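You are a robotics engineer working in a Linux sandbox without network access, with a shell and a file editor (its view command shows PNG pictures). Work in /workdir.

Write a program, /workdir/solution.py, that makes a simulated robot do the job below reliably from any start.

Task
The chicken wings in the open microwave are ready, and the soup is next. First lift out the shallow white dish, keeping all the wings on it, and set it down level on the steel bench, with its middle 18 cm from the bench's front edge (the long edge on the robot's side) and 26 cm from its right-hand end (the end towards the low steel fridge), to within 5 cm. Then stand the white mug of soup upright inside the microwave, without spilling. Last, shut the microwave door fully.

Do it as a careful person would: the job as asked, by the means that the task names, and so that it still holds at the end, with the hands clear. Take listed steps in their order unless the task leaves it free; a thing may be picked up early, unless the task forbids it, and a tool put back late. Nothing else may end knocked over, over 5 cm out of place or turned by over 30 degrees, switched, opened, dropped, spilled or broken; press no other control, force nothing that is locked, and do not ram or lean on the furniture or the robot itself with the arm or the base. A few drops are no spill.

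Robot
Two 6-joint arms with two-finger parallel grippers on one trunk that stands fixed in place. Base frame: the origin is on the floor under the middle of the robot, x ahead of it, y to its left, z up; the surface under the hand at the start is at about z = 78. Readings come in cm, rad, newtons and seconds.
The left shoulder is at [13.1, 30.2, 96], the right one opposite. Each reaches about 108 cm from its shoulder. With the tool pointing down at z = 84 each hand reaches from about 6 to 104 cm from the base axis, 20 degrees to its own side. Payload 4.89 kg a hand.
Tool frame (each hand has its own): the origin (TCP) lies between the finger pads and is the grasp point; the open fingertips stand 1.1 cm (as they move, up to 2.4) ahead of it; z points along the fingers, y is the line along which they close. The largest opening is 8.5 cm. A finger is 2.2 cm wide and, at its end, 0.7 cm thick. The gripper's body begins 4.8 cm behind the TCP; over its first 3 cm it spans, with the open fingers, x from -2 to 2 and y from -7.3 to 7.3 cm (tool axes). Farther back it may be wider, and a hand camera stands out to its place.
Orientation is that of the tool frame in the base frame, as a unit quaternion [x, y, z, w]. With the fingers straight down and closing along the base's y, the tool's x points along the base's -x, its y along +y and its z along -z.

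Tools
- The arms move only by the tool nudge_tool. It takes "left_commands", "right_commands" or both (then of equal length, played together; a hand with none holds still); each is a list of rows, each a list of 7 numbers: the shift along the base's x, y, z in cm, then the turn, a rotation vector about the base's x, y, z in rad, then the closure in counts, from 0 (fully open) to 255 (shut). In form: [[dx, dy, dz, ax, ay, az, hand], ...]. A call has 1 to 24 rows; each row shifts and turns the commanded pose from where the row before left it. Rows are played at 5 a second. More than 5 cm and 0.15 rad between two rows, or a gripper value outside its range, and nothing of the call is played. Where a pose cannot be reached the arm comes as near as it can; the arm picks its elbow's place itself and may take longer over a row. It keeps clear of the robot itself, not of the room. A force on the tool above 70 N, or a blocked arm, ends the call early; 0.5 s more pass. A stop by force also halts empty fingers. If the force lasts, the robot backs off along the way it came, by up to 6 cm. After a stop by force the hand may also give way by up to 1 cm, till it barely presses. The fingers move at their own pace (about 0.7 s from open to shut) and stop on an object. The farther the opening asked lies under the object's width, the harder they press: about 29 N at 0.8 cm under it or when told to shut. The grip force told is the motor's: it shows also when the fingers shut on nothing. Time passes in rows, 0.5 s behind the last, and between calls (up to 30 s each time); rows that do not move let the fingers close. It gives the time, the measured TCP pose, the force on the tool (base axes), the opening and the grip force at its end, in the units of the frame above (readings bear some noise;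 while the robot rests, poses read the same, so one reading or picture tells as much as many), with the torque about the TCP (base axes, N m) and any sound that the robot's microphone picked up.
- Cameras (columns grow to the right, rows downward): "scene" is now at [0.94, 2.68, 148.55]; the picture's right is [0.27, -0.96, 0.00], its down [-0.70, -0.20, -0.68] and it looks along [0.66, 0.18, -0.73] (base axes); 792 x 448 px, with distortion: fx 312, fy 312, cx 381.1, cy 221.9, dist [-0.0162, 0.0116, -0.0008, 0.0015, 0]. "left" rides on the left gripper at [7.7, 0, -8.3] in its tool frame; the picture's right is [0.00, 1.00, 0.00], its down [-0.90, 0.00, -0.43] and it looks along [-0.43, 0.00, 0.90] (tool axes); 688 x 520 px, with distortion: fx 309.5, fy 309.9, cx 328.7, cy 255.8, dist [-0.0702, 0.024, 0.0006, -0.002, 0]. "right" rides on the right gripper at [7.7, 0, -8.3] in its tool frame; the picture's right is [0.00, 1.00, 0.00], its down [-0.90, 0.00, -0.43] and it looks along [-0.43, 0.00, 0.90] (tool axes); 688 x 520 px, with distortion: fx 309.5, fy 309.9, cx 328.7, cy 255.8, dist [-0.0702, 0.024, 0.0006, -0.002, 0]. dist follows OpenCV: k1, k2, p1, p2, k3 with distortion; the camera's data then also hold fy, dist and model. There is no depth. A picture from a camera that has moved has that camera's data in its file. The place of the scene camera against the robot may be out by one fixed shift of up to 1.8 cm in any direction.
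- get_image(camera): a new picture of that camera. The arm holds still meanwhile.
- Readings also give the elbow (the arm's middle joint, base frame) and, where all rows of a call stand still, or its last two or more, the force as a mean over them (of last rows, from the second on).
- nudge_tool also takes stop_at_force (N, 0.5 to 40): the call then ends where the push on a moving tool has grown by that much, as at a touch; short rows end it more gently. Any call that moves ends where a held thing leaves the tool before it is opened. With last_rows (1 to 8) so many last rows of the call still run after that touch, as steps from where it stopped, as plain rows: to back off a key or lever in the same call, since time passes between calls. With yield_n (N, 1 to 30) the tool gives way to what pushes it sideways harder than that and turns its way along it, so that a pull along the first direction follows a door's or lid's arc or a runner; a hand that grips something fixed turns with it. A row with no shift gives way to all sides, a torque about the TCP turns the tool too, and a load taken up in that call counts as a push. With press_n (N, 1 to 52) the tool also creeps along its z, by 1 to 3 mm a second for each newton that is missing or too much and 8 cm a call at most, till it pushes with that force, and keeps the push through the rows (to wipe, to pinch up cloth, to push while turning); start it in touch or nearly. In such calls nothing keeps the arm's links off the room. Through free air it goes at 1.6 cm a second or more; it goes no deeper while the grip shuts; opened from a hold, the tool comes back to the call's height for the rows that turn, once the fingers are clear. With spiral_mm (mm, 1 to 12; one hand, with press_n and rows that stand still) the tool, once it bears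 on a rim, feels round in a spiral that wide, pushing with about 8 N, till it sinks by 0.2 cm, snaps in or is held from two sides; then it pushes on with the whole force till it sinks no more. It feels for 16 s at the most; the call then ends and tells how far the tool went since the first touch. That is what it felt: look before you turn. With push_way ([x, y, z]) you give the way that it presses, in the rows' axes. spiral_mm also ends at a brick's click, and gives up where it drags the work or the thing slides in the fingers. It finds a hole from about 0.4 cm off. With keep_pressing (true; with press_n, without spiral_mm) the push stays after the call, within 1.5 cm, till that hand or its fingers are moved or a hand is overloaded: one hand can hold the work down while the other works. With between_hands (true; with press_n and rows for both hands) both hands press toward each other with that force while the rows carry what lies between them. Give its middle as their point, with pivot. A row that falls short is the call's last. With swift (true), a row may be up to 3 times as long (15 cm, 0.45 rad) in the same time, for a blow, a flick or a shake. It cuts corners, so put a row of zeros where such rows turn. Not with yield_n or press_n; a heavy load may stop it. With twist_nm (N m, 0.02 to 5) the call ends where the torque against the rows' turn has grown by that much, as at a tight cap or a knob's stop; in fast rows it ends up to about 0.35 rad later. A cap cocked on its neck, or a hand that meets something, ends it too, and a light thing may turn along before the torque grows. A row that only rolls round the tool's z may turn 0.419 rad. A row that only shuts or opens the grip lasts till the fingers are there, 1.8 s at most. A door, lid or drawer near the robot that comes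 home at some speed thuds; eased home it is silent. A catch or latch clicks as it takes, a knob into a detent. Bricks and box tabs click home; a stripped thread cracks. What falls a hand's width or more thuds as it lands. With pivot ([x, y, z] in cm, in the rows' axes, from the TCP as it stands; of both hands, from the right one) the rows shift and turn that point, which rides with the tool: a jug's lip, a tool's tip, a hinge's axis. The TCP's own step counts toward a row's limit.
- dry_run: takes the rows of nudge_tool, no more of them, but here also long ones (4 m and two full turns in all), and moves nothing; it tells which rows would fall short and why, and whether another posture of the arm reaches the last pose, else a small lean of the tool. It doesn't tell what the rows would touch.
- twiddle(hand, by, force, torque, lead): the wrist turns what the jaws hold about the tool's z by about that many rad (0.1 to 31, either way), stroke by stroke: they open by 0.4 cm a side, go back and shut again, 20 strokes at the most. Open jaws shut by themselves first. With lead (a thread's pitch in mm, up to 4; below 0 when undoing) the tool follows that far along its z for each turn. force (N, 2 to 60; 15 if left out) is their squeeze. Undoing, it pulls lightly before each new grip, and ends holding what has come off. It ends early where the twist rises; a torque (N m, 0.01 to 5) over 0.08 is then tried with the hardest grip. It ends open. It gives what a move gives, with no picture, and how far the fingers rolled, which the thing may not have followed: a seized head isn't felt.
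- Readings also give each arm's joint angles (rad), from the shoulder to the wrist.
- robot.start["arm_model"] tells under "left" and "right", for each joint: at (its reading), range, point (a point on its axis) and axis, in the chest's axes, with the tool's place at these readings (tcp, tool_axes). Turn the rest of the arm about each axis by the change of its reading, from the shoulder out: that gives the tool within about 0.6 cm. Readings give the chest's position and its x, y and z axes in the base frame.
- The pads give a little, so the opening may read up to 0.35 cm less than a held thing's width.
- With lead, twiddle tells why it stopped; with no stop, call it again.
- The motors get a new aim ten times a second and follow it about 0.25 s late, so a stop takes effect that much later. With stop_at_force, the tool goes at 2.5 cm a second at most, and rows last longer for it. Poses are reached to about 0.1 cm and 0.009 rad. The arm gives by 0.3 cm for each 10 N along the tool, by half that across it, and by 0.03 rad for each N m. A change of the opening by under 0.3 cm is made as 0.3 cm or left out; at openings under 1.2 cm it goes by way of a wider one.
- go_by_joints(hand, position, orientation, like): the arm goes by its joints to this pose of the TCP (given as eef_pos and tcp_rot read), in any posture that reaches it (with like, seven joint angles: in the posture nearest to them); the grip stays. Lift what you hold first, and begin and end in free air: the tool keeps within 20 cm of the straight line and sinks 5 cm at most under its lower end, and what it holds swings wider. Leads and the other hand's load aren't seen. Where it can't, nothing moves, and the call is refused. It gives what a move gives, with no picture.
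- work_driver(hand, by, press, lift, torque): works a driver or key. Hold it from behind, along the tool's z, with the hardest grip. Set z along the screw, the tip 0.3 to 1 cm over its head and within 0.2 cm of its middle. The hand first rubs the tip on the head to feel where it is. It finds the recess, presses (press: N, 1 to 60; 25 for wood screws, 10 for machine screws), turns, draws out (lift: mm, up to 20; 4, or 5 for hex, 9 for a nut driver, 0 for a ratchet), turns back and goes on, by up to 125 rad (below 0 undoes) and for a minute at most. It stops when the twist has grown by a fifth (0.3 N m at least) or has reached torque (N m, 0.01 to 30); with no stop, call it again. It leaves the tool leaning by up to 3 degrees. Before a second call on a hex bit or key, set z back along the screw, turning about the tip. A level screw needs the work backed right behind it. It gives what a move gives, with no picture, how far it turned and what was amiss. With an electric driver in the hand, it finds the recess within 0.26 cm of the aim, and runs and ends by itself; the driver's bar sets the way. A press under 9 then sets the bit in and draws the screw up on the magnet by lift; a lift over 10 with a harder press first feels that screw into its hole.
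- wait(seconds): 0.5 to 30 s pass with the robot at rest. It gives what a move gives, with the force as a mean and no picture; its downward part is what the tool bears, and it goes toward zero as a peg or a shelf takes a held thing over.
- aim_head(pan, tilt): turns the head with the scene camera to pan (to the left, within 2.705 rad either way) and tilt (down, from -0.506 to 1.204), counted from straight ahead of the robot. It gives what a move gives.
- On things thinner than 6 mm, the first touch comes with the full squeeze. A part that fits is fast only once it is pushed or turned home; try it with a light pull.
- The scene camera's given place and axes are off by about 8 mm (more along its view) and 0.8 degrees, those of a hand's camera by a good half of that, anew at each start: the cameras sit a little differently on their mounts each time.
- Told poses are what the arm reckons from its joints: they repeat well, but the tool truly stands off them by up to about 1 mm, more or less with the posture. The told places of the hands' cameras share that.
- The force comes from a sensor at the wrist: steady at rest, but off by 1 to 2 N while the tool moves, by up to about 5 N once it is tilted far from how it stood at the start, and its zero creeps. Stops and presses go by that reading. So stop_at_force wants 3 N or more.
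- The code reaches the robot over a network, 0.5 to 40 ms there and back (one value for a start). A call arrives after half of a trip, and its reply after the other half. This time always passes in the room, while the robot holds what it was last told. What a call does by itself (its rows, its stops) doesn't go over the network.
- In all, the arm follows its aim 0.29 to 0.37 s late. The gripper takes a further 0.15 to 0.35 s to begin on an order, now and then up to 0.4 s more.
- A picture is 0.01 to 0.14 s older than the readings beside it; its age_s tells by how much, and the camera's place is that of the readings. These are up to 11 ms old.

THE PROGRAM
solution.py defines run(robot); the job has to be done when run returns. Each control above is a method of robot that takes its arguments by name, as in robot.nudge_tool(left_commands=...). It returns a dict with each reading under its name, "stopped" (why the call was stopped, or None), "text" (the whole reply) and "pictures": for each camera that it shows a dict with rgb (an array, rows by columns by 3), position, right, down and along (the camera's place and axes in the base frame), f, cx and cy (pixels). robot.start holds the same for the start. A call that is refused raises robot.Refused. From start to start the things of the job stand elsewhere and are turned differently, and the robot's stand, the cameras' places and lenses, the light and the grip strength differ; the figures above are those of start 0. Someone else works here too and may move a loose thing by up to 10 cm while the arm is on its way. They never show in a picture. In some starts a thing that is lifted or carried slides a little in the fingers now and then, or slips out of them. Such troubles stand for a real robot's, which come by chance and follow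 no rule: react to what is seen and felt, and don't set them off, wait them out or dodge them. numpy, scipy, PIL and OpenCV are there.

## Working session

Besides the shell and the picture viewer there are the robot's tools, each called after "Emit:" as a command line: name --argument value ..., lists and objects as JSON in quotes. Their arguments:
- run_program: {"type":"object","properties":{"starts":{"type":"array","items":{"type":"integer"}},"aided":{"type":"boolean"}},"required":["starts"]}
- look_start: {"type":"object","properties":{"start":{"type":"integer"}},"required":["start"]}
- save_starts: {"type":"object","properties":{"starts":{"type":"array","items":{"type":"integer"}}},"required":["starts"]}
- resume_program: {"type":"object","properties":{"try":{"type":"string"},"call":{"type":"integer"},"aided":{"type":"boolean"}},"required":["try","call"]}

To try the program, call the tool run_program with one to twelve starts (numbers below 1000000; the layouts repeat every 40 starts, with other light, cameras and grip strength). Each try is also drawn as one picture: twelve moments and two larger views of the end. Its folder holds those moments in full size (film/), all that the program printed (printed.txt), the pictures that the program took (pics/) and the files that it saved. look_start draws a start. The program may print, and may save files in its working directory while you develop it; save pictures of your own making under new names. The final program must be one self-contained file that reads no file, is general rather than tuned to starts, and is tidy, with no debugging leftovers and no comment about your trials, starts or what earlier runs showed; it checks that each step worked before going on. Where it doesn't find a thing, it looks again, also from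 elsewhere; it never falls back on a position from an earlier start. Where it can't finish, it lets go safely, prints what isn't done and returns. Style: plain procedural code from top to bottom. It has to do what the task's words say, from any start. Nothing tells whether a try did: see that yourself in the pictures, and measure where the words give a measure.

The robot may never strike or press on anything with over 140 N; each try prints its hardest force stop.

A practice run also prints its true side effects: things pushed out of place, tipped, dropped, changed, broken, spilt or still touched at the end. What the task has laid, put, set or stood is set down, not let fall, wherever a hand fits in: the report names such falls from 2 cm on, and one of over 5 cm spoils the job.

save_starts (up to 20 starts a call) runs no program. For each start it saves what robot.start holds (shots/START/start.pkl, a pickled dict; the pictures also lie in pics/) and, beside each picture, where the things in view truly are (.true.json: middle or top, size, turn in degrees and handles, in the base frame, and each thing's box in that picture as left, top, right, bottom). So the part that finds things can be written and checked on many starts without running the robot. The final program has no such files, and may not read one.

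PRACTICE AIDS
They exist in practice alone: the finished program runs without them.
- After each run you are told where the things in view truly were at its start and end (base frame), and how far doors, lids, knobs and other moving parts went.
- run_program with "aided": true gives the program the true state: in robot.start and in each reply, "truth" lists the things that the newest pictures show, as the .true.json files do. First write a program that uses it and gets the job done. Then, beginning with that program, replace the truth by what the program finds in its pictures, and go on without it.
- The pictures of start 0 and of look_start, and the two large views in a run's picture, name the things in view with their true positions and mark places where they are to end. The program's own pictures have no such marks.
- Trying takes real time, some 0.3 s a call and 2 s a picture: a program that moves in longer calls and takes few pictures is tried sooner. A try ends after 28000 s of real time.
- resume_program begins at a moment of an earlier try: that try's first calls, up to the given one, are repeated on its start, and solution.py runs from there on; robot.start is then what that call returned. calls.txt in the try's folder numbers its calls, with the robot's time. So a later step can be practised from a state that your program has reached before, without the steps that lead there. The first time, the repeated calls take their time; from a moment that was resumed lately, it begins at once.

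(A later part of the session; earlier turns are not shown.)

```bash
cd /workdir; cat > dump.py <<'E'
import json,pickle,glob,sys,os
for s in sorted(int(x) for x in os.listdir('shots')):
    d=pickle.load(open(f'shots/{s}/start.pkl','rb'))
    T={}
    for c in ['scene','left','right']:
        for t in json.load(open(f'shots/{s}/pics/000_{c}.true.json'))['things']: T[t['name']]=t
    w=T.get('wing dish',{});b=T.get('prep bench',{});m=T.get('mug',{});mw=T.get('microwave',{});dr=T.get('microwave door',{})
    print(s,'dish',w.get('centre'),'bench',b.get('top'),b.get('yaw'),'mug',m.get('centre'),m.get('yaw'),'rel y %.1f'%(m['centre'][1]-b['top'][1]) if m and b else None,'door',dr.get('now'),[(k,T[k].get('centre')) for k in T if k not in ('wing dish','prep bench','mug','microwave','microwave door')])
E
python3 dump.py
```

```text
0 dish [111.2, 36.4, 96.7] bench [59.5, 48.0, 78.0] -90.0 mug [39.5, 30.9, 82.7] 42.0 rel y -17.1 door 85.0 []
1 dish [111.3, 31.4, 96.7] bench [59.5, 43.0, 78.0] -90.0 mug [40.4, 30.7, 82.7] 124.0 rel y -12.3 door 85.0 []
2 dish [111.2, 31.4, 96.7] bench [59.5, 43.0, 78.0] -90.0 mug [45.4, 24.9, 82.7] -152.0 rel y -18.1 door 85.0 []
3 dish [111.3, 51.4, 96.7] bench [59.5, 63.0, 78.0] -90.0 mug [27.3, 71.4, 82.7] 91.0 rel y 8.4 door 85.0 []
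4 dish [111.3, 41.4, 96.7] bench [59.5, 53.0, 78.0] -90.0 mug [46.3, 48.1, 82.7] 82.0 rel y -4.9 door 85.0 [('tongs', [36.5, 70.5, 79.5])]
5 dish [111.3, 31.4, 96.7] bench [59.5, 43.0, 78.0] -90.0 mug [30.8, 24.5, 82.7] 27.0 rel y -18.5 door 85.0 []
6 dish [111.3, 31.4, 96.7] bench [59.5, 43.0, 78.0] -90.0 mug [30.4, 34.0, 82.7] -125.0 rel y -9.0 door 85.0 [('microfibre cloth', [59.5, 39.5, 78.3])]
7 dish [111.3, 31.4, 96.7] bench [59.5, 43.0, 78.0] -90.0 mug [48.9, 24.9, 82.7] -157.0 rel y -18.1 door 85.0 []
8 dish [111.3, 31.4, 96.7] bench [59.5, 43.0, 78.0] -90.0 mug [38.7, 28.6, 82.7] -108.0 rel y -14.4 door 85.0 []
9 dish [111.2, 31.4, 96.7] bench [59.5, 43.0, 78.0] -90.0 mug [40.5, 30.9, 82.7] 64.0 rel y -12.1 door 85.0 []
10 dish [111.3, 41.4, 96.7] bench [59.5, 53.0, 78.0] -90.0 mug [32.7, 47.0, 82.7] 169.0 rel y -6.0 door 85.0 []
11 dish [111.3, 31.4, 96.7] bench [59.5, 43.0, 78.0] -90.0 mug [54.8, 24.0, 82.7] 1.0 rel y -19.0 door 85.0 []
12 dish [111.3, 31.4, 96.7] bench [59.5, 43.0, 78.0] -90.0 mug [57.3, 24.8, 82.7] -79.0 rel y -18.2 door 85.0 []
13 dish [111.3, 41.4, 96.7] bench [59.5, 53.0, 78.0] -90.0 mug [42.9, 33.2, 82.7] 0.0 rel y -19.8 door 85.0 []
14 dish [111.3, 31.4, 96.7] bench [59.5, 43.0, 78.0] -90.0 mug [37.9, 37.4, 82.7] 66.0 rel y -5.6 door 85.0 []
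15 dish [111.3, 31.4, 96.7] bench [59.5, 43.0, 78.0] -90.0 mug [40.2, 24.5, 82.7] 118.0 rel y -18.5 door 85.0 []
16 dish [111.3, 31.4, 96.7] bench [59.5, 43.0, 78.0] -90.0 mug [43.3, 24.5, 82.7] -67.0 rel y -18.5 door 85.0 []
17 dish [111.3, 31.4, 96.7] bench [59.5, 43.0, 78.0] -90.0 mug [43.1, 28.2, 82.7] -60.0 rel y -14.8 door 85.0 []
18 dish [111.3, 36.4, 96.7] bench [59.5, 48.0, 78.0] -90.0 mug [40.6, 28.2, 82.7] -93.0 rel y -19.8 door 85.0 []
19 dish [111.3, 41.4, 96.7] bench [59.5, 53.0, 78.0] -90.0 mug [31.2, 50.3, 82.7] -178.0 rel y -2.7 door 85.0 []
20 dish [111.3, 31.4, 96.7] bench [59.5, 43.0, 78.0] -90.0 mug [31.9, 34.8, 82.7] 57.0 rel y -8.2 door 85.0 [('microfibre cloth', [59.5, 39.5, 78.3]), ('soup tub lid', [59.0, 81.5, 91.8])]
21 dish [111.3, 31.4, 96.7] bench [59.5, 43.0, 78.0] -90.0 mug [29.5, 30.3, 82.7] -101.0 rel y -12.7 door 85.0 []
22 dish [111.3, 36.4, 96.7] bench [59.5, 48.0, 78.0] -90.0 mug [41.6, 32.9, 82.7] -58.0 rel y -15.1 door 85.0 []
23 dish [111.3, 31.4, 96.7] bench [59.5, 43.0, 78.0] -90.0 mug [31.1, 31.3, 82.7] 180.0 rel y -11.7 door 85.0 [('tongs', [36.5, 60.5, 79.5])]
24 dish [111.3, 41.4, 96.7] bench [59.5, 53.0, 78.0] -90.0 mug [43.9, 40.4, 82.7] -20.0 rel y -12.6 door 85.0 []
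25 dish [111.3, 36.4, 96.7] bench [59.5, 48.0, 78.0] -90.0 mug [34.4, 36.0, 82.7] 26.0 rel y -12.0 door 85.0 []
26 dish [111.2, 31.4, 96.7] bench [59.5, 43.0, 78.0] -90.0 mug [30.2, 28.2, 82.7] 107.0 rel y -14.8 door 85.0 []
27 dish [111.2, 31.4, 96.7] bench [59.5, 43.0, 78.0] -90.0 mug [39.2, 29.9, 82.7] -176.0 rel y -13.1 door 85.0 [('microfibre cloth', [59.5, 39.5, 78.3])]
28 dish [111.3, 31.4, 96.7] bench [59.5, 43.0, 78.0] -90.0 mug [39.5, 25.4, 82.7] 36.0 rel y -17.6 door 85.0 []
29 dish [111.3, 41.4, 96.7] bench [59.5, 53.0, 78.0] -90.0 mug [37.3, 44.5, 82.7] -121.0 rel y -8.5 door 85.0 []
30 dish [111.3, 31.4, 96.7] bench [59.5, 43.0, 78.0] -90.0 mug [36.9, 32.3, 82.7] 156.0 rel y -10.7 door 85.0 []
31 dish [111.3, 41.4, 96.7] bench [59.5, 53.0, 78.0] -90.0 mug [31.3, 43.2, 82.7] -40.0 rel y -9.8 door 85.0 []
32 dish [111.3, 31.4, 96.7] bench [59.5, 43.0, 78.0] -90.0 mug [28.8, 27.3, 82.7] -7.0 rel y -15.7 door 85.0 []
33 dish [111.2, 41.4, 96.7] bench [59.5, 53.0, 78.0] -90.0 mug [38.0, 47.3, 82.7] 3.0 rel y -5.7 door 85.0 [('dial', [64.0, -5.0, 82.8]), ('kitchen timer', [64.0, -5.0, 79.7])]
34 dish [111.3, 31.4, 96.7] bench [59.5, 43.0, 78.0] -90.0 mug [43.6, 26.4, 82.7] -6.0 rel y -16.6 door 85.0 []
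35 dish [111.3, 36.4, 96.7] bench [59.5, 48.0, 78.0] -90.0 mug [37.6, 40.6, 82.7] 3.0 rel y -7.4 door 85.0 []
36 dish [111.3, 31.4, 96.7] bench [59.5, 43.0, 78.0] -90.0 mug [37.9, 25.0, 82.7] 62.0 rel y -18.0 door 85.0 []
37 dish [111.3, 36.4, 96.7] bench [59.5, 48.0, 78.0] -90.0 mug [43.6, 40.9, 82.7] 65.0 rel y -7.1 door 85.0 []
38 dish [111.3, 41.4, 96.7] bench [59.5, 53.0, 78.0] -90.0 mug [36.7, 45.2, 82.7] 46.0 rel y -7.8 door 85.0 []
39 dish [111.3, 31.4, 96.7] bench [59.5, 43.0, 78.0] -90.0 mug [40.4, 32.1, 82.7] 146.0 rel y -10.9 door 85.0 []
```

```bash
mkdir -p /workdir/dev; cd /workdir; cat > dev/base.py <<'E'
import numpy as np, pickle, cv2
from scipy.spatial.transform import Rotation as Rot

def aim(az, pitch, roll=0.0):
    """tool z at azimuth az, pitch down (deg); roll 0: camera below, +90 / -90: camera to a side"""
    a,p=np.radians([az,pitch])
    z=np.array([np.cos(a)*np.cos(p),np.sin(a)*np.cos(p),-np.sin(p)])
    y=np.array([-np.sin(a),np.cos(a),0])
    x=np.cross(y,z)
    return Rot.from_matrix(np.c_[x,y,z])*Rot.from_euler('z',roll,degrees=True)

class Bot:
    def __init__(s,robot):
        s.r=robot; s.last=robot.start; s.grip={'left':0,'right':0}; s.log=[]
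    def pose(s,h='left'):
        return np.array(s.last[h+'_eef_pos']),Rot.from_quat(s.last[h+'_tcp_rot'])
    def say(s,tag,h='left'):
        l=s.last
        print(tag,'t',l['time'],'p',l[h+'_eef_pos'],'F',l[h+'_ft_force'],'T',l[h+'_torque'],'w',l[h+'_gripper_width'],'gf',l[h+'_finger_force'],'q',l[h+'_joint angles'],'STOP' if l['stopped'] else '',l['stopped'] or '', l.get('sound',''))
    def move(s,p=None,R=None,h='left',grip=None,step=4.0,turn=0.12,tag='',**kw):
        p0,R0=s.pose(h)
        p=p0 if p is None else np.array(p,float); R=R0 if R is None else R
        if grip is not None: s.grip[h]=grip
        rv=(R*R0.inv()).as_rotvec(); d=p-p0
        n=max(1,int(np.ceil(max(np.linalg.norm(d)/step,np.linalg.norm(rv)/turn))))
        rows=[[*map(float,d/n),*map(float,rv/n),s.grip[h]]]*n
        for i in range(0,n,24):
            s.last=s.r.nudge_tool(**{h+'_commands':rows[i:i+24]},**kw)
            if s.last['stopped']: break
        s.say(tag,h)
        return s.last
    def hand(s,g,h='left',n=5):
        s.grip[h]=g
        s.last=s.r.nudge_tool(**{h+'_commands':[[0,0,0,0,0,0,g]]*n}); s.say('grip',h)
    def pic(s,cam,name=None):
        r=s.r.get_image(camera=cam); p=r['pictures'][cam]
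        if name: pickle.dump((p,r.get('truth')),open(name+'.pkl','wb'))
        return p
E
cat > dev/e1.py <<'E'
def run(robot):
    b=Bot(robot)
    print(robot.start.get('truth'))
    r=robot.nudge_tool(left_commands=[[0,0,0,0,0,0,0]]); print(r['text']); print(r.keys(), r['pictures'].keys())
    r=robot.get_image(camera='left'); print(r['text']); print(r.keys())
    b.move([55,36,115],aim(0,60),tag='a'); b.pic('left','a')
    b.move([75,36,110],aim(0,35),tag='b'); b.pic('left','b')
    b.move([88,36,108],aim(0,35),tag='c'); b.pic('left','c')
    b.move([88,36,103],aim(0,20),tag='d'); b.pic('left','d')
    b.move([85,36,103],aim(0,20,90),tag='e'); b.pic('left','e')
    b.move([90,36,99],aim(0,15,90),tag='f'); b.pic('left','f')
    b.move([85,36,103],aim(0,20,0),tag='g')
    b.move([92,36,112],aim(0,30,-90),tag='h'); b.pic('left','h')
    b.last=robot.aim_head(pan=0.35,tilt=0.45); print(b.last['text']); b.pic('scene','s')
E
cat dev/base.py dev/e1.py > solution.py
```

```text
(no output)
```

Emit:
run_program --starts '[0]' --aided true

```text
start 0: the program ran to its end; ended at 21 s after 19 calls; force stops 0; side effects: none; picture: runs/003_start0/film.png
truly, at the start (base frame, cm): wing dish middle [111.2, 36.4, 96.7], turned -90.0 degrees; prep bench top [59.5, 48.0, 78.0], turned -90.0 degrees; mug middle [39.5, 30.9, 82.7], turned 42.0 degrees; microwave top [118.9, 38.8, 95.3], turned -90.0 degrees; microwave door middle [75.4, 57.3, 108.2], turned to 85.0 degrees (shut 0.0, open 105.0)
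truly, at the end (base frame, cm): wing dish middle [111.3, 36.4, 96.7], turned -90.0 degrees; prep bench top [59.5, 48.0, 78.0], turned -90.0 degrees; mug middle [39.5, 30.9, 82.7], turned 42.0 degrees; microwave door middle [75.3, 59.4, 108.2], turned to 90.5 degrees (shut 0.0, open 105.0); chicken drumette middle [104.4, 33.7, 97.5], turned 110.0 degrees; chicken drumette middle [107.2, 41.4, 97.4], turned 33.0 degrees; chicken wing flat middle [107.9, 34.8, 97.3], turned -66.0 degrees; half power key middle [96.0, 12.8, 112.8], slid to -0.0 (shut 0.0, open 0.2); medium power key middle [96.0, 12.8, 110.7], slid to -0.0 (shut 0.0, open 0.2); defrost key middle [96.0, 12.8, 114.8], slid to -0.0 (shut 0.0, open 0.2); air filter flap middle [98.6, 32.2, 89.6], turned to 0.0 degrees (shut 0.0, open 60.0); full power key middle [96.0, 12.8, 108.7], slid to -0.0 (shut 0.0, open 0.2); time key middle [96.0, 12.8, 105.9], slid to -0.0 (shut 0.0, open 0.2); chicken drumette middle [111.3, 36.6, 97.6], turned 115.0 degrees; stop key middle [96.0, 12.8, 103.1], slid to -0.0 (shut 0.0, open 0.2); number three key middle [96.0, 10.6, 110.6], slid to -0.0 (shut 0.0, open 0.2)
truly, parts that move: microwave door turns from 0 (shut) to 105 (open) degrees: 85 at the start, 85 to 90.5 on the way, 90.5 at the end; medium power key slides from 0 (shut) to 2 (open) mm: -0 at the start, -0 to -0 on the way, -0 at the end; full power key slides from 0 (shut) to 2 (open) mm: -0 at the start, -0 to -0 on the way, -0 at the end; half power key slides from 0 (shut) to 2 (open) mm: -0 at the start, -0 to -0 on the way, -0 at the end; air filter flap turns from 0 (shut) to 60 (open) degrees: 0 at the start, 0 to 0 on the way, 0 at the end; time key slides from 0 (shut) to 2 (open) mm: -0 at the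 start, -0 to -0 on the way, -0 at the end; defrost key slides from 0 (shut) to 2 (open) mm: -0 at the start, -0 to -0 on the way, -0 at the end; stop key slides from 0 (shut) to 2 (open) mm: -0 at the start, -0 to -0 on the way, -0 at the end
', 'left_mean force', 'left_torque', 'left_gripper_width', 'left_finger_force', 'left_joint angles', 'left_elbow', 'right_eef_pos', 'right_tcp_rot', 'right_ft_force', 'right_mean force', 'right_torque', 'right_gripper_width', 'right_finger_force', 'right_joint angles', 'right_elbow', "left joints allow a turn about the tool's z of", 'chest position', 'chest axes', 'head pan, tilt', 'truth', 'pictures']) dict_keys([])
taken
dict_keys(['stopped', 'text', 'taken', 'truth', 'pictures'])
a t 3.5 p [54.99, 35.9, 115.09] F [1.4, -0.4, 0.6] T [0.0, 0.18, 0.01] w 8.53 gf 0.0 q [-0.201, -0.298, 0.0, 2.009, 2.22, 1.471, -0.173]   
b t 5.4 p [74.89, 35.98, 109.91] F [2.1, -0.8, 0.8] T [-0.04, 0.25, 0.06] w 8.53 gf 0.1 q [-0.152, 0.22, 0.0, 1.943, 3.117, 1.447, -0.091]   
c t 6.5 p [77.66, 36.12, 109.46] F [2.3, -0.6, 0.0] T [-0.04, 0.16, 0.07] w 8.53 gf 0.0 q [-0.147, 0.284, 0.0, 1.869, 3.108, 1.452, -0.087] STOP stopped in row 3 (left hand): the arm was blocked (forearm on something outside); the commanded pose is now the measured one 
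d t 7.9 p [87.99, 36.01, 103.07] F [2.7, -0.5, 0.6] T [-0.08, 0.18, 0.05] w 8.53 gf 0.0 q [-0.126, 0.67, 0.0, 1.669, 3.555, 1.456, -0.042]   
e t 11.4 p [85.06, 36.07, 103.05] F [3.1, -0.4, -0.2] T [-0.08, 0.09, 0.03] w 8.53 gf 0.0 q [-0.136, 0.623, 0.0, 1.766, 3.611, 1.436, -1.621]   
f t 12.4 p [90.03, 35.86, 99.04] F [2.2, -0.1, 0.1] T [-0.11, 0.06, 0.01] w 8.53 gf 0.1 q [-0.12, 0.817, 0.0, 1.604, 3.725, 1.457, -1.6]   
g t 15.9 p [84.97, 36.06, 102.96] F [3.2, 0.3, -0.4] T [-0.11, 0.08, -0.05] w 8.53 gf 0.0 q [-0.134, 0.621, 0.0, 1.77, 3.606, 1.443, -0.045]   
h t 19.3 p [91.97, 36.09, 112.04] F [2.6, -0.3, 0.1] T [-0.06, 0.18, 0.02] w 8.53 gf 0.0 q [-0.117, 0.576, 0.0, 1.421, 3.039, 1.464, 1.511]   
time: 20.6
left_eef_pos: [91.97, 36.09, 112.02]
left_tcp_rot: [-0.611, 0.614, -0.354, 0.353]
left_ft_force: [2.5, -0.3, 0.0]
left_torque: [-0.06, 0.16, 0.01]
left_gripper_width: 8.53
left_finger_force: 0.0
left_joint angles: [-0.119, 0.576, 0.0, 1.421, 3.04, 1.464, 1.508]
left_elbow: [29.1, 44.0, 131.7]
right_eef_pos: [38.79, -1.77, 125.71]
right_tcp_rot: [0.0, 1.0, 0.0, 0.0]
right_ft_force: [-0.2, -0.6, 0.7]
right_torque: [0.1, -0.02, 0.01]
right_gripper_width: 8.53
right_finger_force: 0.0
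right_joint angles: [0.625, 0.063, 0.0, 1.21, 1.272, 1.571, 0.625]
right_elbow: [7.82, -39.91, 138.41]
chest position: [-0.01, 0.0, 95.99]
chest axes: [[1.0, 0.0, 0.0], [0.0, 1.0, 0.0], [0.0, 0.0, 1.0]]
head pan, tilt: [0.349, 0.45]
stops so far: 1
```

```bash
cd /workdir; ls runs/003_start0 runs/003_start0/pics runs/003_start0/film; head -c 3500 runs/003_start0/printed.txt | tail -c 2200; cat runs/003_start0/calls.txt | head -30
cat > dev/mont.py <<'E'
import sys
from PIL import Image
out=sys.argv[1]; nc=int(sys.argv[2]); sc=float(sys.argv[3]); fs=sys.argv[4:]
ims=[Image.open(f).convert('RGB') for f in fs]
ims=[i.rotate(180) if ('_left' in f or '_right' in f) else i for i,f in zip(ims,fs)]
ims=[i.resize((int(i.width*sc),int(i.height*sc)),Image.LANCZOS) for i in ims]
w=max(i.width for i in ims);h=max(i.height for i in ims)
W=Image.new('RGB',(w*nc,h*((len(ims)+nc-1)//nc)))
for k,i in enumerate(ims): W.paste(i,(w*(k%nc),h*(k//nc)))
W.save(out)
E
python3 dev/mont.py /tmp/a.png 2 1 $(ls runs/003_start0/pics/*.png | grep -v 000_ | tail -7 | head -6)
```

```text
runs/003_start0:
a.pkl
b.pkl
c.pkl
calls.txt
d.pkl
e.pkl
f.pkl
film
film.png
h.pkl
pics
printed.txt
s.pkl
solution.py

runs/003_start0/film:
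00_0s.png
01_0s.png
02_5s.png
03_5s.png
04_11s.png
05_11s.png
06_19s.png
07_19s.png
08_21s.png
09_21s.png
10_21s.png
11_21s.png

runs/003_start0/pics:
000_left.json
000_left.png
000_right.json
000_right.png
000_scene.json
000_scene.png
002_left.json
002_left.png
004_left.json
004_left.png
007_left.json
007_left.png
009_left.json
009_left.png
011_left.json
011_left.png
014_left.json
014_left.png
016_left.json
016_left.png
020_left.json
020_left.png
022_scene.json
022_scene.png
right_elbow: [7.71, -39.92, 138.41]
left joints allow a turn about the tool's z of: [2.443, -3.491]
chest position: [-0.01, 0.0, 95.99]
chest axes: [[1.0, 0.0, 0.0], [0.0, 1.0, 0.0], [0.0, 0.0, 1.0]]
head pan, tilt: [0.274, 0.82]
dict_keys(['stopped', 'text', 'time', 'left_eef_pos', 'left_tcp_rot', 'left_ft_force', 'left_mean force', 'left_torque', 'left_gripper_width', 'left_finger_force', 'left_joint angles', 'left_elbow', 'right_eef_pos', 'right_tcp_rot', 'right_ft_force', 'right_mean force', 'right_torque', 'right_gripper_width', 'right_finger_force', 'right_joint angles', 'right_elbow', "left joints allow a turn about the tool's z of", 'chest position', 'chest axes', 'head pan, tilt', 'truth', 'pictures']) dict_keys([])
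taken
dict_keys(['stopped', 'text', 'taken', 'truth', 'pictures'])
a t 3.5 p [54.99, 35.9, 115.09] F [1.4, -0.4, 0.6] T [0.0, 0.18, 0.01] w 8.53 gf 0.0 q [-0.201, -0.298, 0.0, 2.009, 2.22, 1.471, -0.173]   
b t 5.4 p [74.89, 35.98, 109.91] F [2.1, -0.8, 0.8] T [-0.04, 0.25, 0.06] w 8.53 gf 0.1 q [-0.152, 0.22, 0.0, 1.943, 3.117, 1.447, -0.091]   
c t 6.5 p [77.66, 36.12, 109.46] F [2.3, -0.6, 0.0] T [-0.04, 0.16, 0.07] w 8.53 gf 0.0 q [-0.147, 0.284, 0.0, 1.869, 3.108, 1.452, -0.087] STOP stopped in row 3 (left hand): the arm was blocked (forearm on something outside); the commanded pose is now the measured one 
d t 7.9 p [87.99, 36.01, 103.07] F [2.7, -0.5, 0.6] T [-0.08, 0.18, 0.05] w 8.53 gf 0.0 q [-0.126, 0.67, 0.0, 1.669, 3.555, 1.456, -0.042]   
e t 11.4 p [85.06, 36.07, 103.05] F [3.1, -0.4, -0.2] T [-0.08, 0.09, 0.03] w 8.53 gf 0.0 q [-0.136, 0.623, 0.0, 1.766, 3.611, 1.436, -1.621]   
f t 12.4 p [90.03, 35.86, 99.04] F [2.2, -0.1, 0.1] T [-0.11, 0.06, 0.01] w 8.53 gf 0.1 q [-0.12, 0.817, 0.0, 1.604, 3.725, 1.457, -1.6]   
g t 15.9 p [84.97, 36.06, 102.96] F [3.2, 0.3, -0.4] T [-0.11, 0.08, -0.05] w 8.53 gf 0.0 q [-0.134, 0.621, 0.0, 1.77, 3.606, 1.443, -0.045]   
h t 19.3 p [91.97, 36.09, 112.04] F [2.6, -0.3, 0.1] T [-0.06, 0.18, 0.02] w 8.53 gf 0.0 q [-0.117, 0.576, 0.0, 1.421, 3.039, 1.464, 1.511]   
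time: 20.6
left_eef_pos: [91.97, 36.09, 112.02]
left_tcp_rot: [-0.611, 0.614, -0.354, 0.353]
left_ft_force: [2.5, -0.3, 0.0]
left_t1 1.5 s nudge_tool
2 1.5 s get_image
3 3.5 s nudge_tool
4 3.5 s get_image
5 5.4 s nudge_tool
6 5.4 s get_image
7 6.5 s nudge_tool
8 6.5 s get_image
9 7.9 s nudge_tool
10 7.9 s get_image
11 11.4 s nudge_tool
12 11.4 s get_image
13 12.4 s nudge_tool
14 12.5 s get_image
15 15.9 s nudge_tool
16 19.3 s nudge_tool
17 19.4 s get_image
18 20.6 s aim_head
19 20.7 s get_image
```

View /tmp/a.png

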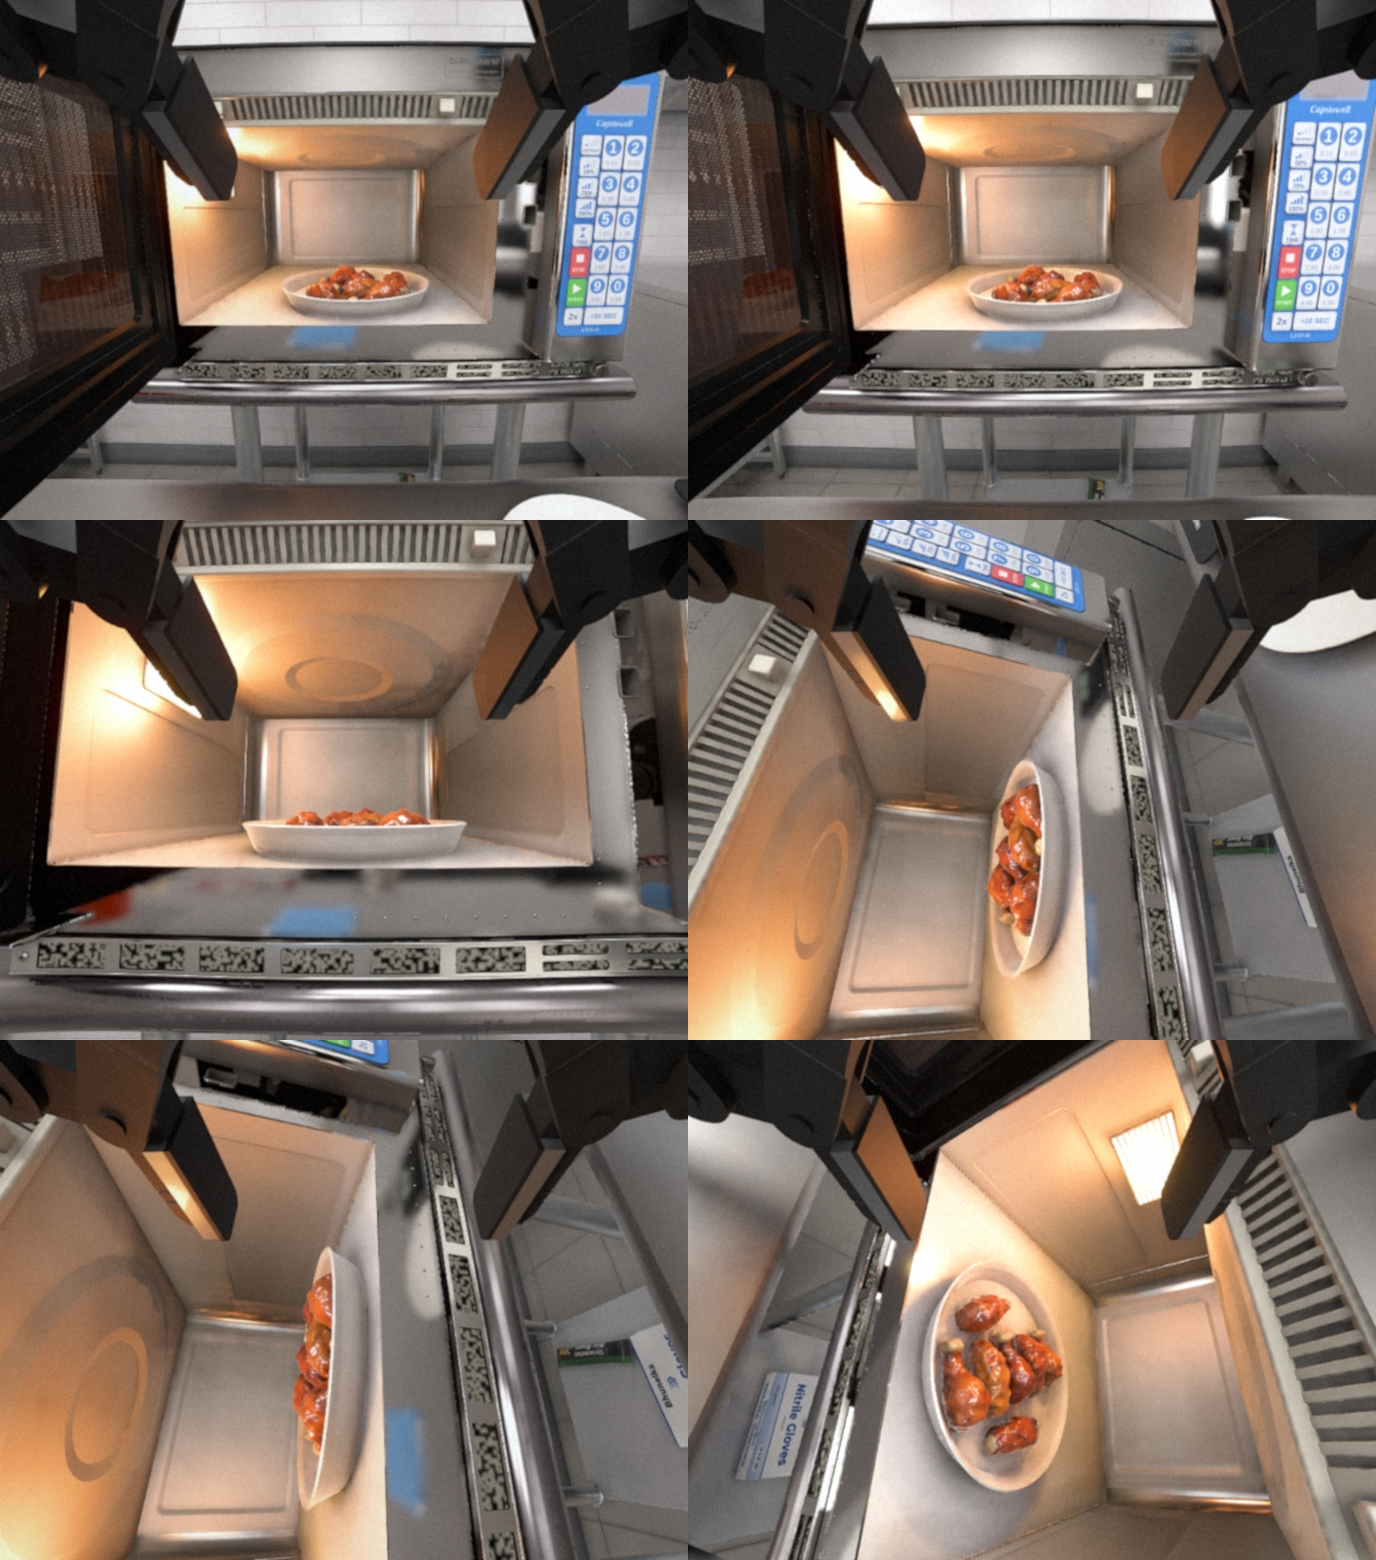

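View /workdir/runs/003_start0/film.png

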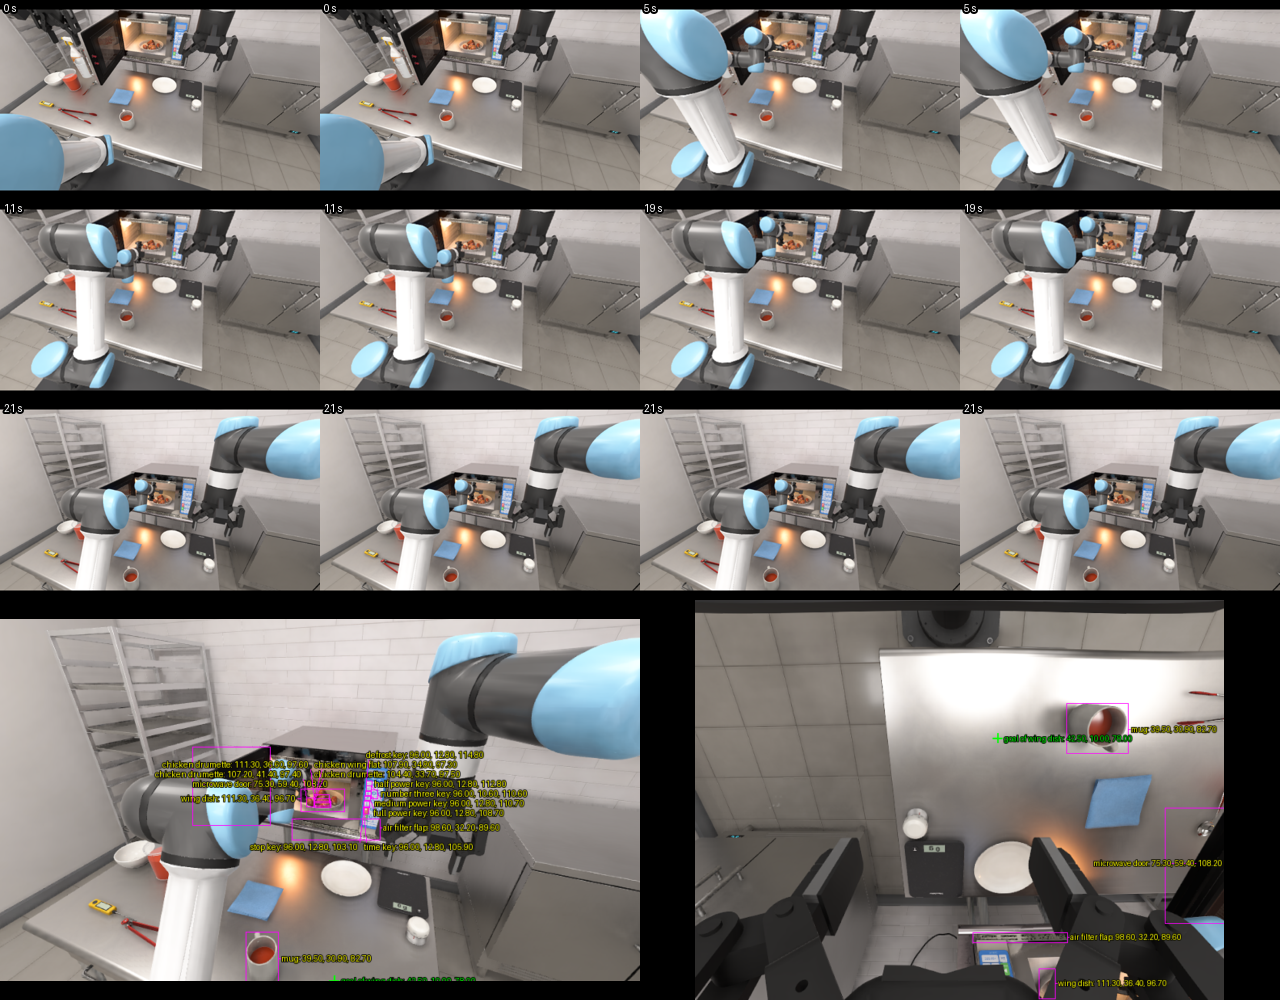

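```bash
cd /workdir; cat > dev/cam.py <<'E'
import numpy as np, cv2, pickle, json
from PIL import Image
def K(p): return np.array([[p['f'],0,p['cx']],[0,p['fy'],p['cy']],[0,0,1.]])
def axes(p): return np.array([p['right'],p['down'],p['along']],float)
def proj(p,X):
    X=np.atleast_2d(np.array(X,float)); c=(X-np.array(p['position']))@axes(p).T
    return cv2.projectPoints(c.reshape(-1,1,3),np.zeros(3),np.zeros(3),K(p),np.array(p['dist'],float))[0].reshape(-1,2)
def rays(p,uv):
    uv=np.atleast_2d(np.array(uv,float))
    n=cv2.undistortPointsIter(uv.reshape(-1,1,2),K(p),np.array(p['dist'],float),None,None,(3,30,1e-9)).reshape(-1,2)
    d=np.c_[n,np.ones(len(n))]@axes(p); return d/np.linalg.norm(d,axis=1)[:,None]
def onplane(p,uv,ax,val):
    d=rays(p,uv); o=np.array(p['position']); return o+d*((val-o[ax])/d[:,ax])[:,None]
def tri(obs):
    A=np.zeros((3,3));b=np.zeros(3)
    for p,uv in obs:
        d=rays(p,uv)[0]; M=np.eye(3)-np.outer(d,d); A+=M; b+=M@np.array(p['position'])
    return np.linalg.solve(A,b)
def load(f):
    f=f.replace('.png','').replace('.json','')
    p=json.load(open(f+'.json')); 
    for k in ('position','right','down','along','dist'): p[k]=np.array(p[k],float)
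    p['rgb']=np.array(Image.open(f+'.png').convert('RGB')); return p
def circle(c,r,n=120):
    t=np.linspace(0,2*np.pi,n); return np.c_[c[0]+r*np.cos(t),c[1]+r*np.sin(t),np.full(n,c[2])]
def draw(p,curves,box=None,sc=2,rot=False):
    im=cv2.resize(p['rgb'],None,fx=sc,fy=sc,interpolation=cv2.INTER_CUBIC)
    for X,col in curves:
        uv=(proj(p,X)+.5)*sc-.5
        for u in uv:
            if np.abs(u).max()<1e4: cv2.circle(im,(int(round(u[0])),int(round(u[1]))),1,col,-1)
    if box: im=im[box[1]*sc:box[3]*sc,box[0]*sc:box[2]*sc]
    return im[::-1,::-1] if rot else im
E
cat > /tmp/t.py <<'E'
import sys; sys.path.insert(0,'/workdir/dev')
from cam import *
P={k:pickle.load(open(f'/workdir/runs/003_start0/{k}.pkl','rb')) for k in 'abcdefh'}
for t in P['h'][1]: print(t)
P={k:v[0] for k,v in P.items()}
def u(x,y): return (687-x,519-y)
# cavity corners from rotated montage
print('BL',tri([(P['b'],u(177,324)),(P['d'],u(48,864-520))]))
print('BR',tri([(P['b'],u(493,324)),(P['d'],u(593,864-520)),(P['e'],u(1072-688,672-520)),(P['f'],u(376,1142-1040))]))
print('back BL',tri([(P['b'],u(268,266)),(P['h'],u(1108-688,1500-1040))]))
print('top',onplane(P['d'],[u(350,575-520),u(350,563-520)],0,99.6),onplane(P['c'],[u(1030-688,116),u(1030-688,108),u(1030-688,78),u(1030-688,25),u(1030-688,390),u(1030-688,365)],0,99.6))
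print('dish',onplane(P['d'],[u(243,823-520),u(467,823-520)],0,111.25),onplane(P['d'],[u(257,850-520),u(452,850-520)],0,111.25))
a=draw(P['d'],[(circle([111.25,36.4,98],11.2),(0,255,0)),(circle([111.25,36.4,95.3],9.7),(0,0,255))],(200,160,470,240),5,True)
b=draw(P['f'],[(circle([111.25,36.4,98],11.2),(0,255,0)),(circle([111.25,36.4,95.3],9.7),(0,0,255))],(300,40,410,320),3,True)
c=draw(P['h'],[(circle([111.25,36.4,98],11.2),(0,255,0)),(circle([111.25,36.4,95.3],9.7),(0,0,255))],(280,40,480,320),3,True)
W=np.zeros((1240,1350,3),np.uint8); W[:400]=a; W[400:,:330]=b; W[400:,330:930]=c
Image.fromarray(W).save('/tmp/a.png')
E
python3 /tmp/t.py
```

```text
{'name': 'wing dish', 'centre': [111.3, 36.4, 96.7], 'size': [22.4, 22.4, 2.7], 'yaw': -90.0, 'tilt': 0, 'foot_top_z': [95.3, 98.0]}
{'name': 'prep bench', 'top': [59.5, 48.0, 78.0], 'size': [126.0, 68.0], 'yaw': -90.0}
{'name': 'mug', 'centre': [39.5, 30.9, 82.7], 'size': [11.6, 7.8, 9.5], 'yaw': 42.0, 'tilt': 0, 'foot_top_z': [78.0, 87.5], 'handles': [[43.5, 34.5, 83.5]]}
{'name': 'microwave door', 'centre': [75.3, 59.4, 108.2], 'handles': [[56.9, 65.3, 106.5]], 'moves': 'turns', 'axis': [0.0, 0.0, -1.0], 'pivot': [97.1, 59.1, 88.0], 'now': 90.5, 'shut_open': [0.0, 105.0]}
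{'name': 'chicken drumette', 'centre': [104.4, 33.7, 97.5], 'size': [7.9, 3.6, 3.6], 'yaw': 110.0, 'tilt': 0, 'foot_top_z': [95.8, 99.3]}
{'name': 'chicken drumette', 'centre': [107.2, 41.4, 97.4], 'size': [7.6, 3.4, 3.3], 'yaw': 33.0, 'tilt': 0, 'foot_top_z': [95.8, 99.1]}
{'name': 'chicken wing flat', 'centre': [107.9, 34.8, 97.3], 'size': [7.5, 3.6, 3.2], 'yaw': -66.0, 'tilt': 0, 'foot_top_z': [95.8, 98.9]}
{'name': 'half power key', 'centre': [96.0, 12.8, 112.8], 'handles': [[95.7, 12.8, 112.8]], 'moves': 'slides', 'axis': [1.0, 0.0, 0.0], 'now': -0.0, 'shut_open': [0.0, 0.2]}
{'name': 'medium power key', 'centre': [96.0, 12.8, 110.7], 'handles': [[95.7, 12.8, 110.7]], 'moves': 'slides', 'axis': [1.0, 0.0, 0.0], 'now': -0.0, 'shut_open': [0.0, 0.2]}
{'name': 'defrost key', 'centre': [96.0, 12.8, 114.8], 'handles': [[95.7, 12.8, 114.8]], 'moves': 'slides', 'axis': [1.0, 0.0, 0.0], 'now': -0.0, 'shut_open': [0.0, 0.2]}
{'name': 'air filter flap', 'centre': [98.6, 32.2, 89.6], 'handles': [[97.6, 7.1, 89.6]], 'moves': 'turns', 'axis': [0.0, 0.0, -1.0], 'pivot': [98.6, 58.4, 88.0], 'now': 0.0, 'shut_open': [0.0, 60.0]}
{'name': 'full power key', 'centre': [96.0, 12.8, 108.7], 'handles': [[95.7, 12.8, 108.7]], 'moves': 'slides', 'axis': [1.0, 0.0, 0.0], 'now': -0.0, 'shut_open': [0.0, 0.2]}
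{'name': 'time key', 'centre': [96.0, 12.8, 105.9], 'handles': [[95.7, 12.8, 105.9]], 'moves': 'slides', 'axis': [1.0, 0.0, 0.0], 'now': -0.0, 'shut_open': [0.0, 0.2]}
{'name': 'chicken drumette', 'centre': [111.3, 36.6, 97.6], 'size': [7.6, 3.7, 3.7], 'yaw': 115.0, 'tilt': 0, 'foot_top_z': [95.8, 99.5]}
{'name': 'stop key', 'centre': [96.0, 12.8, 103.1], 'handles': [[95.7, 12.8, 103.1]], 'moves': 'slides', 'axis': [1.0, 0.0, 0.0], 'now': -0.0, 'shut_open': [0.0, 0.2]}
{'name': 'number three key', 'centre': [96.0, 10.6, 110.6], 'handles': [[95.7, 10.6, 110.6]], 'moves': 'slides', 'axis': [1.0, 0.0, 0.0], 'now': -0.0, 'shut_open': [0.0, 0.2]}
BL [98.94430694 58.34824655 94.72239721]
BR [98.64482923 19.83783344 95.05783527]
back BL [ 67.64905794  33.56360612 114.79935565]
top [[ 99.6         36.77948929 116.98667942]
 [ 99.6         36.78962692 118.04738039]] [[ 99.6         37.80560293 117.35221   ]
 [ 99.6         37.80165241 118.13373678]
 [ 99.6         37.78857607 121.0348482 ]
 [ 99.6         37.77076174 126.04316346]
 [ 99.6         38.11540334  86.98464296]
 [ 99.6         38.0694037   90.21223203]]
dish [[111.25        48.73989245  97.28177313]
 [111.25        24.29525174  97.36706984]] [[111.25        47.10834984  94.38098861]
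 [111.25        25.99436533  94.47316852]]
```

View /tmp/a.png

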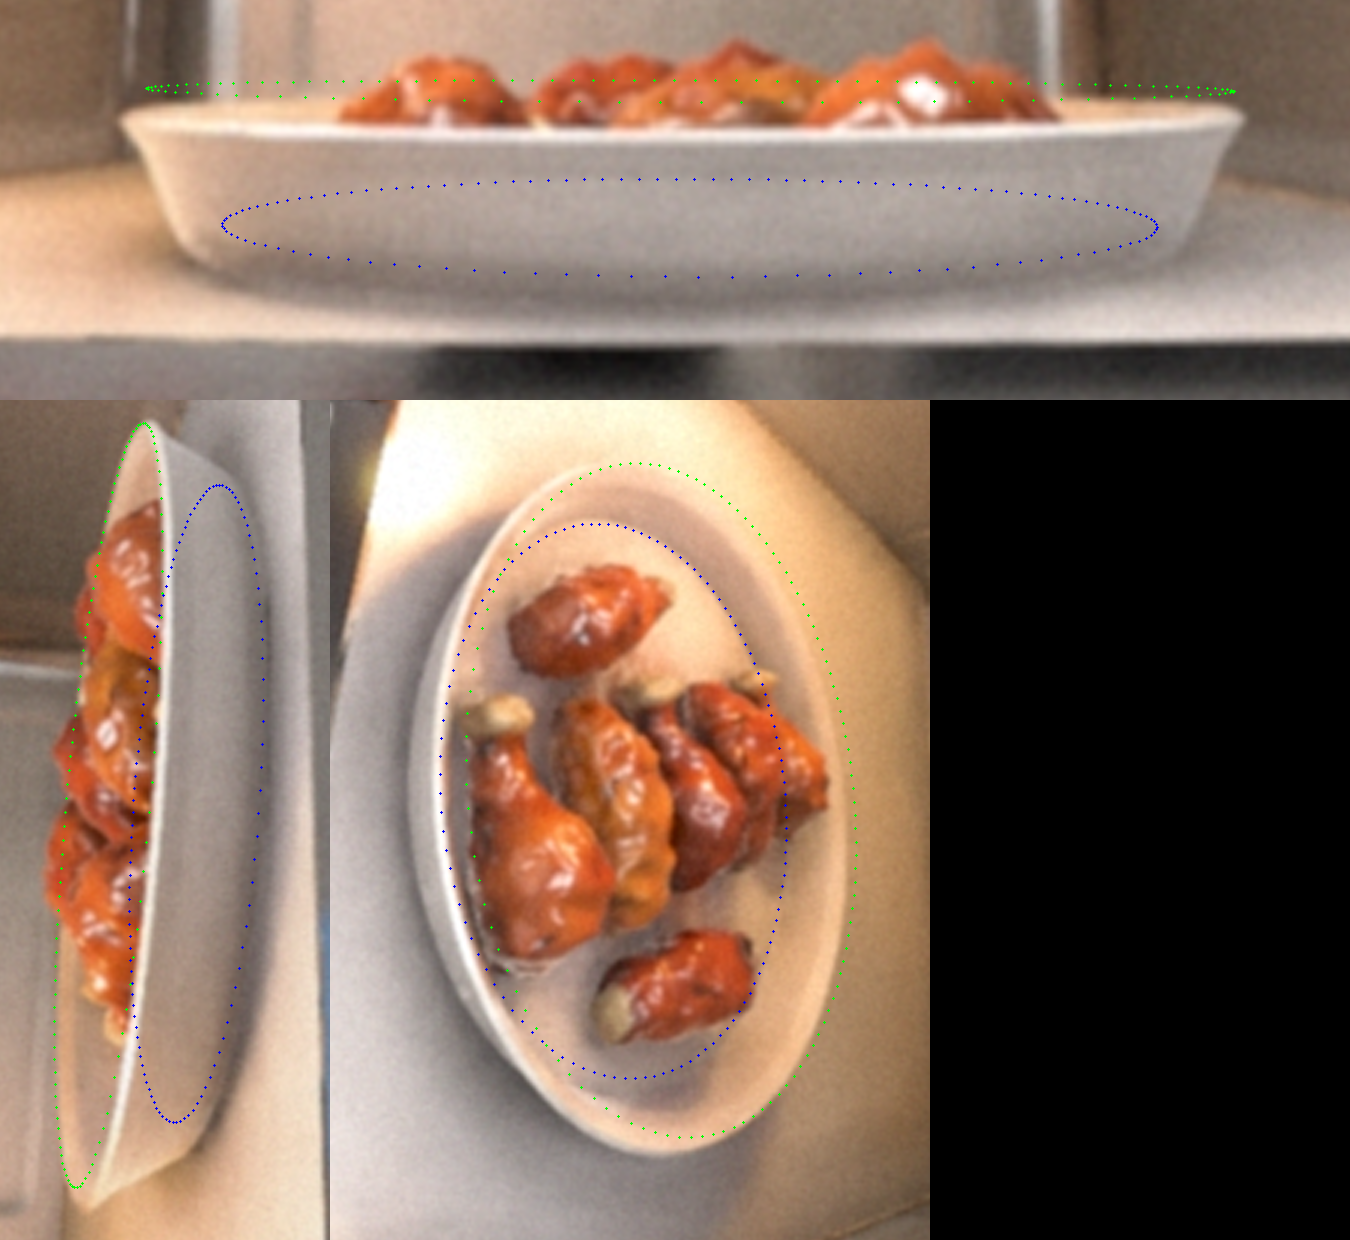

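```bash
cd /workdir; cat > dev/e2.py <<'E'
def truth(r,name):
    for t in r.get('truth') or []:
        if t['name']==name: return t
def run(robot):
    b=Bot(robot)
    d=np.array(truth(robot.start,'wing dish')['centre']); by=truth(robot.start,'prep bench')['top'][1]
    b.move([40,-25,125],None,h='right',tag='r')
    b.move([62,-15,108],aim(55,35),h='right',tag='r')
    az=30; R=aim(az,62,90); z=R.as_matrix()[:,2]; u=np.array([np.cos(np.radians(az)),np.sin(np.radians(az)),0])
    T=np.array([d[0],d[1],95.3+0.9])-10.05*u; P=T-2.4*z
    b.move([55,by-22,115],aim(az,62,45),tag='a')
    b.move([85,P[1],P[2]+4.5],R,grip=205,tag='b'); b.pic('left','b')
    b.move(P-4.5*z,R,tag='c'); b.pic('left','c')
    b.move(P+0.5*z,R,step=0.3,stop_at_force=4,tag='d'); b.pic('left','d')
    b.move(b.pose()[0]-0.2*z,R,tag='up')
    b.hand(255); b.pic('left','e')
    for k in range(4):
        b.move(b.pose()[0]+[0,0,0.7],R,step=0.3,tag='lift'); r=robot.get_image(camera='left'); print(truth(r,'wing dish'))
    b.pic('right','r')
    b.last=robot.wait(seconds=5); b.say('wait');  r=robot.get_image(camera='left'); print(truth(r,'wing dish'))
E
cat dev/base.py dev/e2.py > solution.py
```

```text
(no output)
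```

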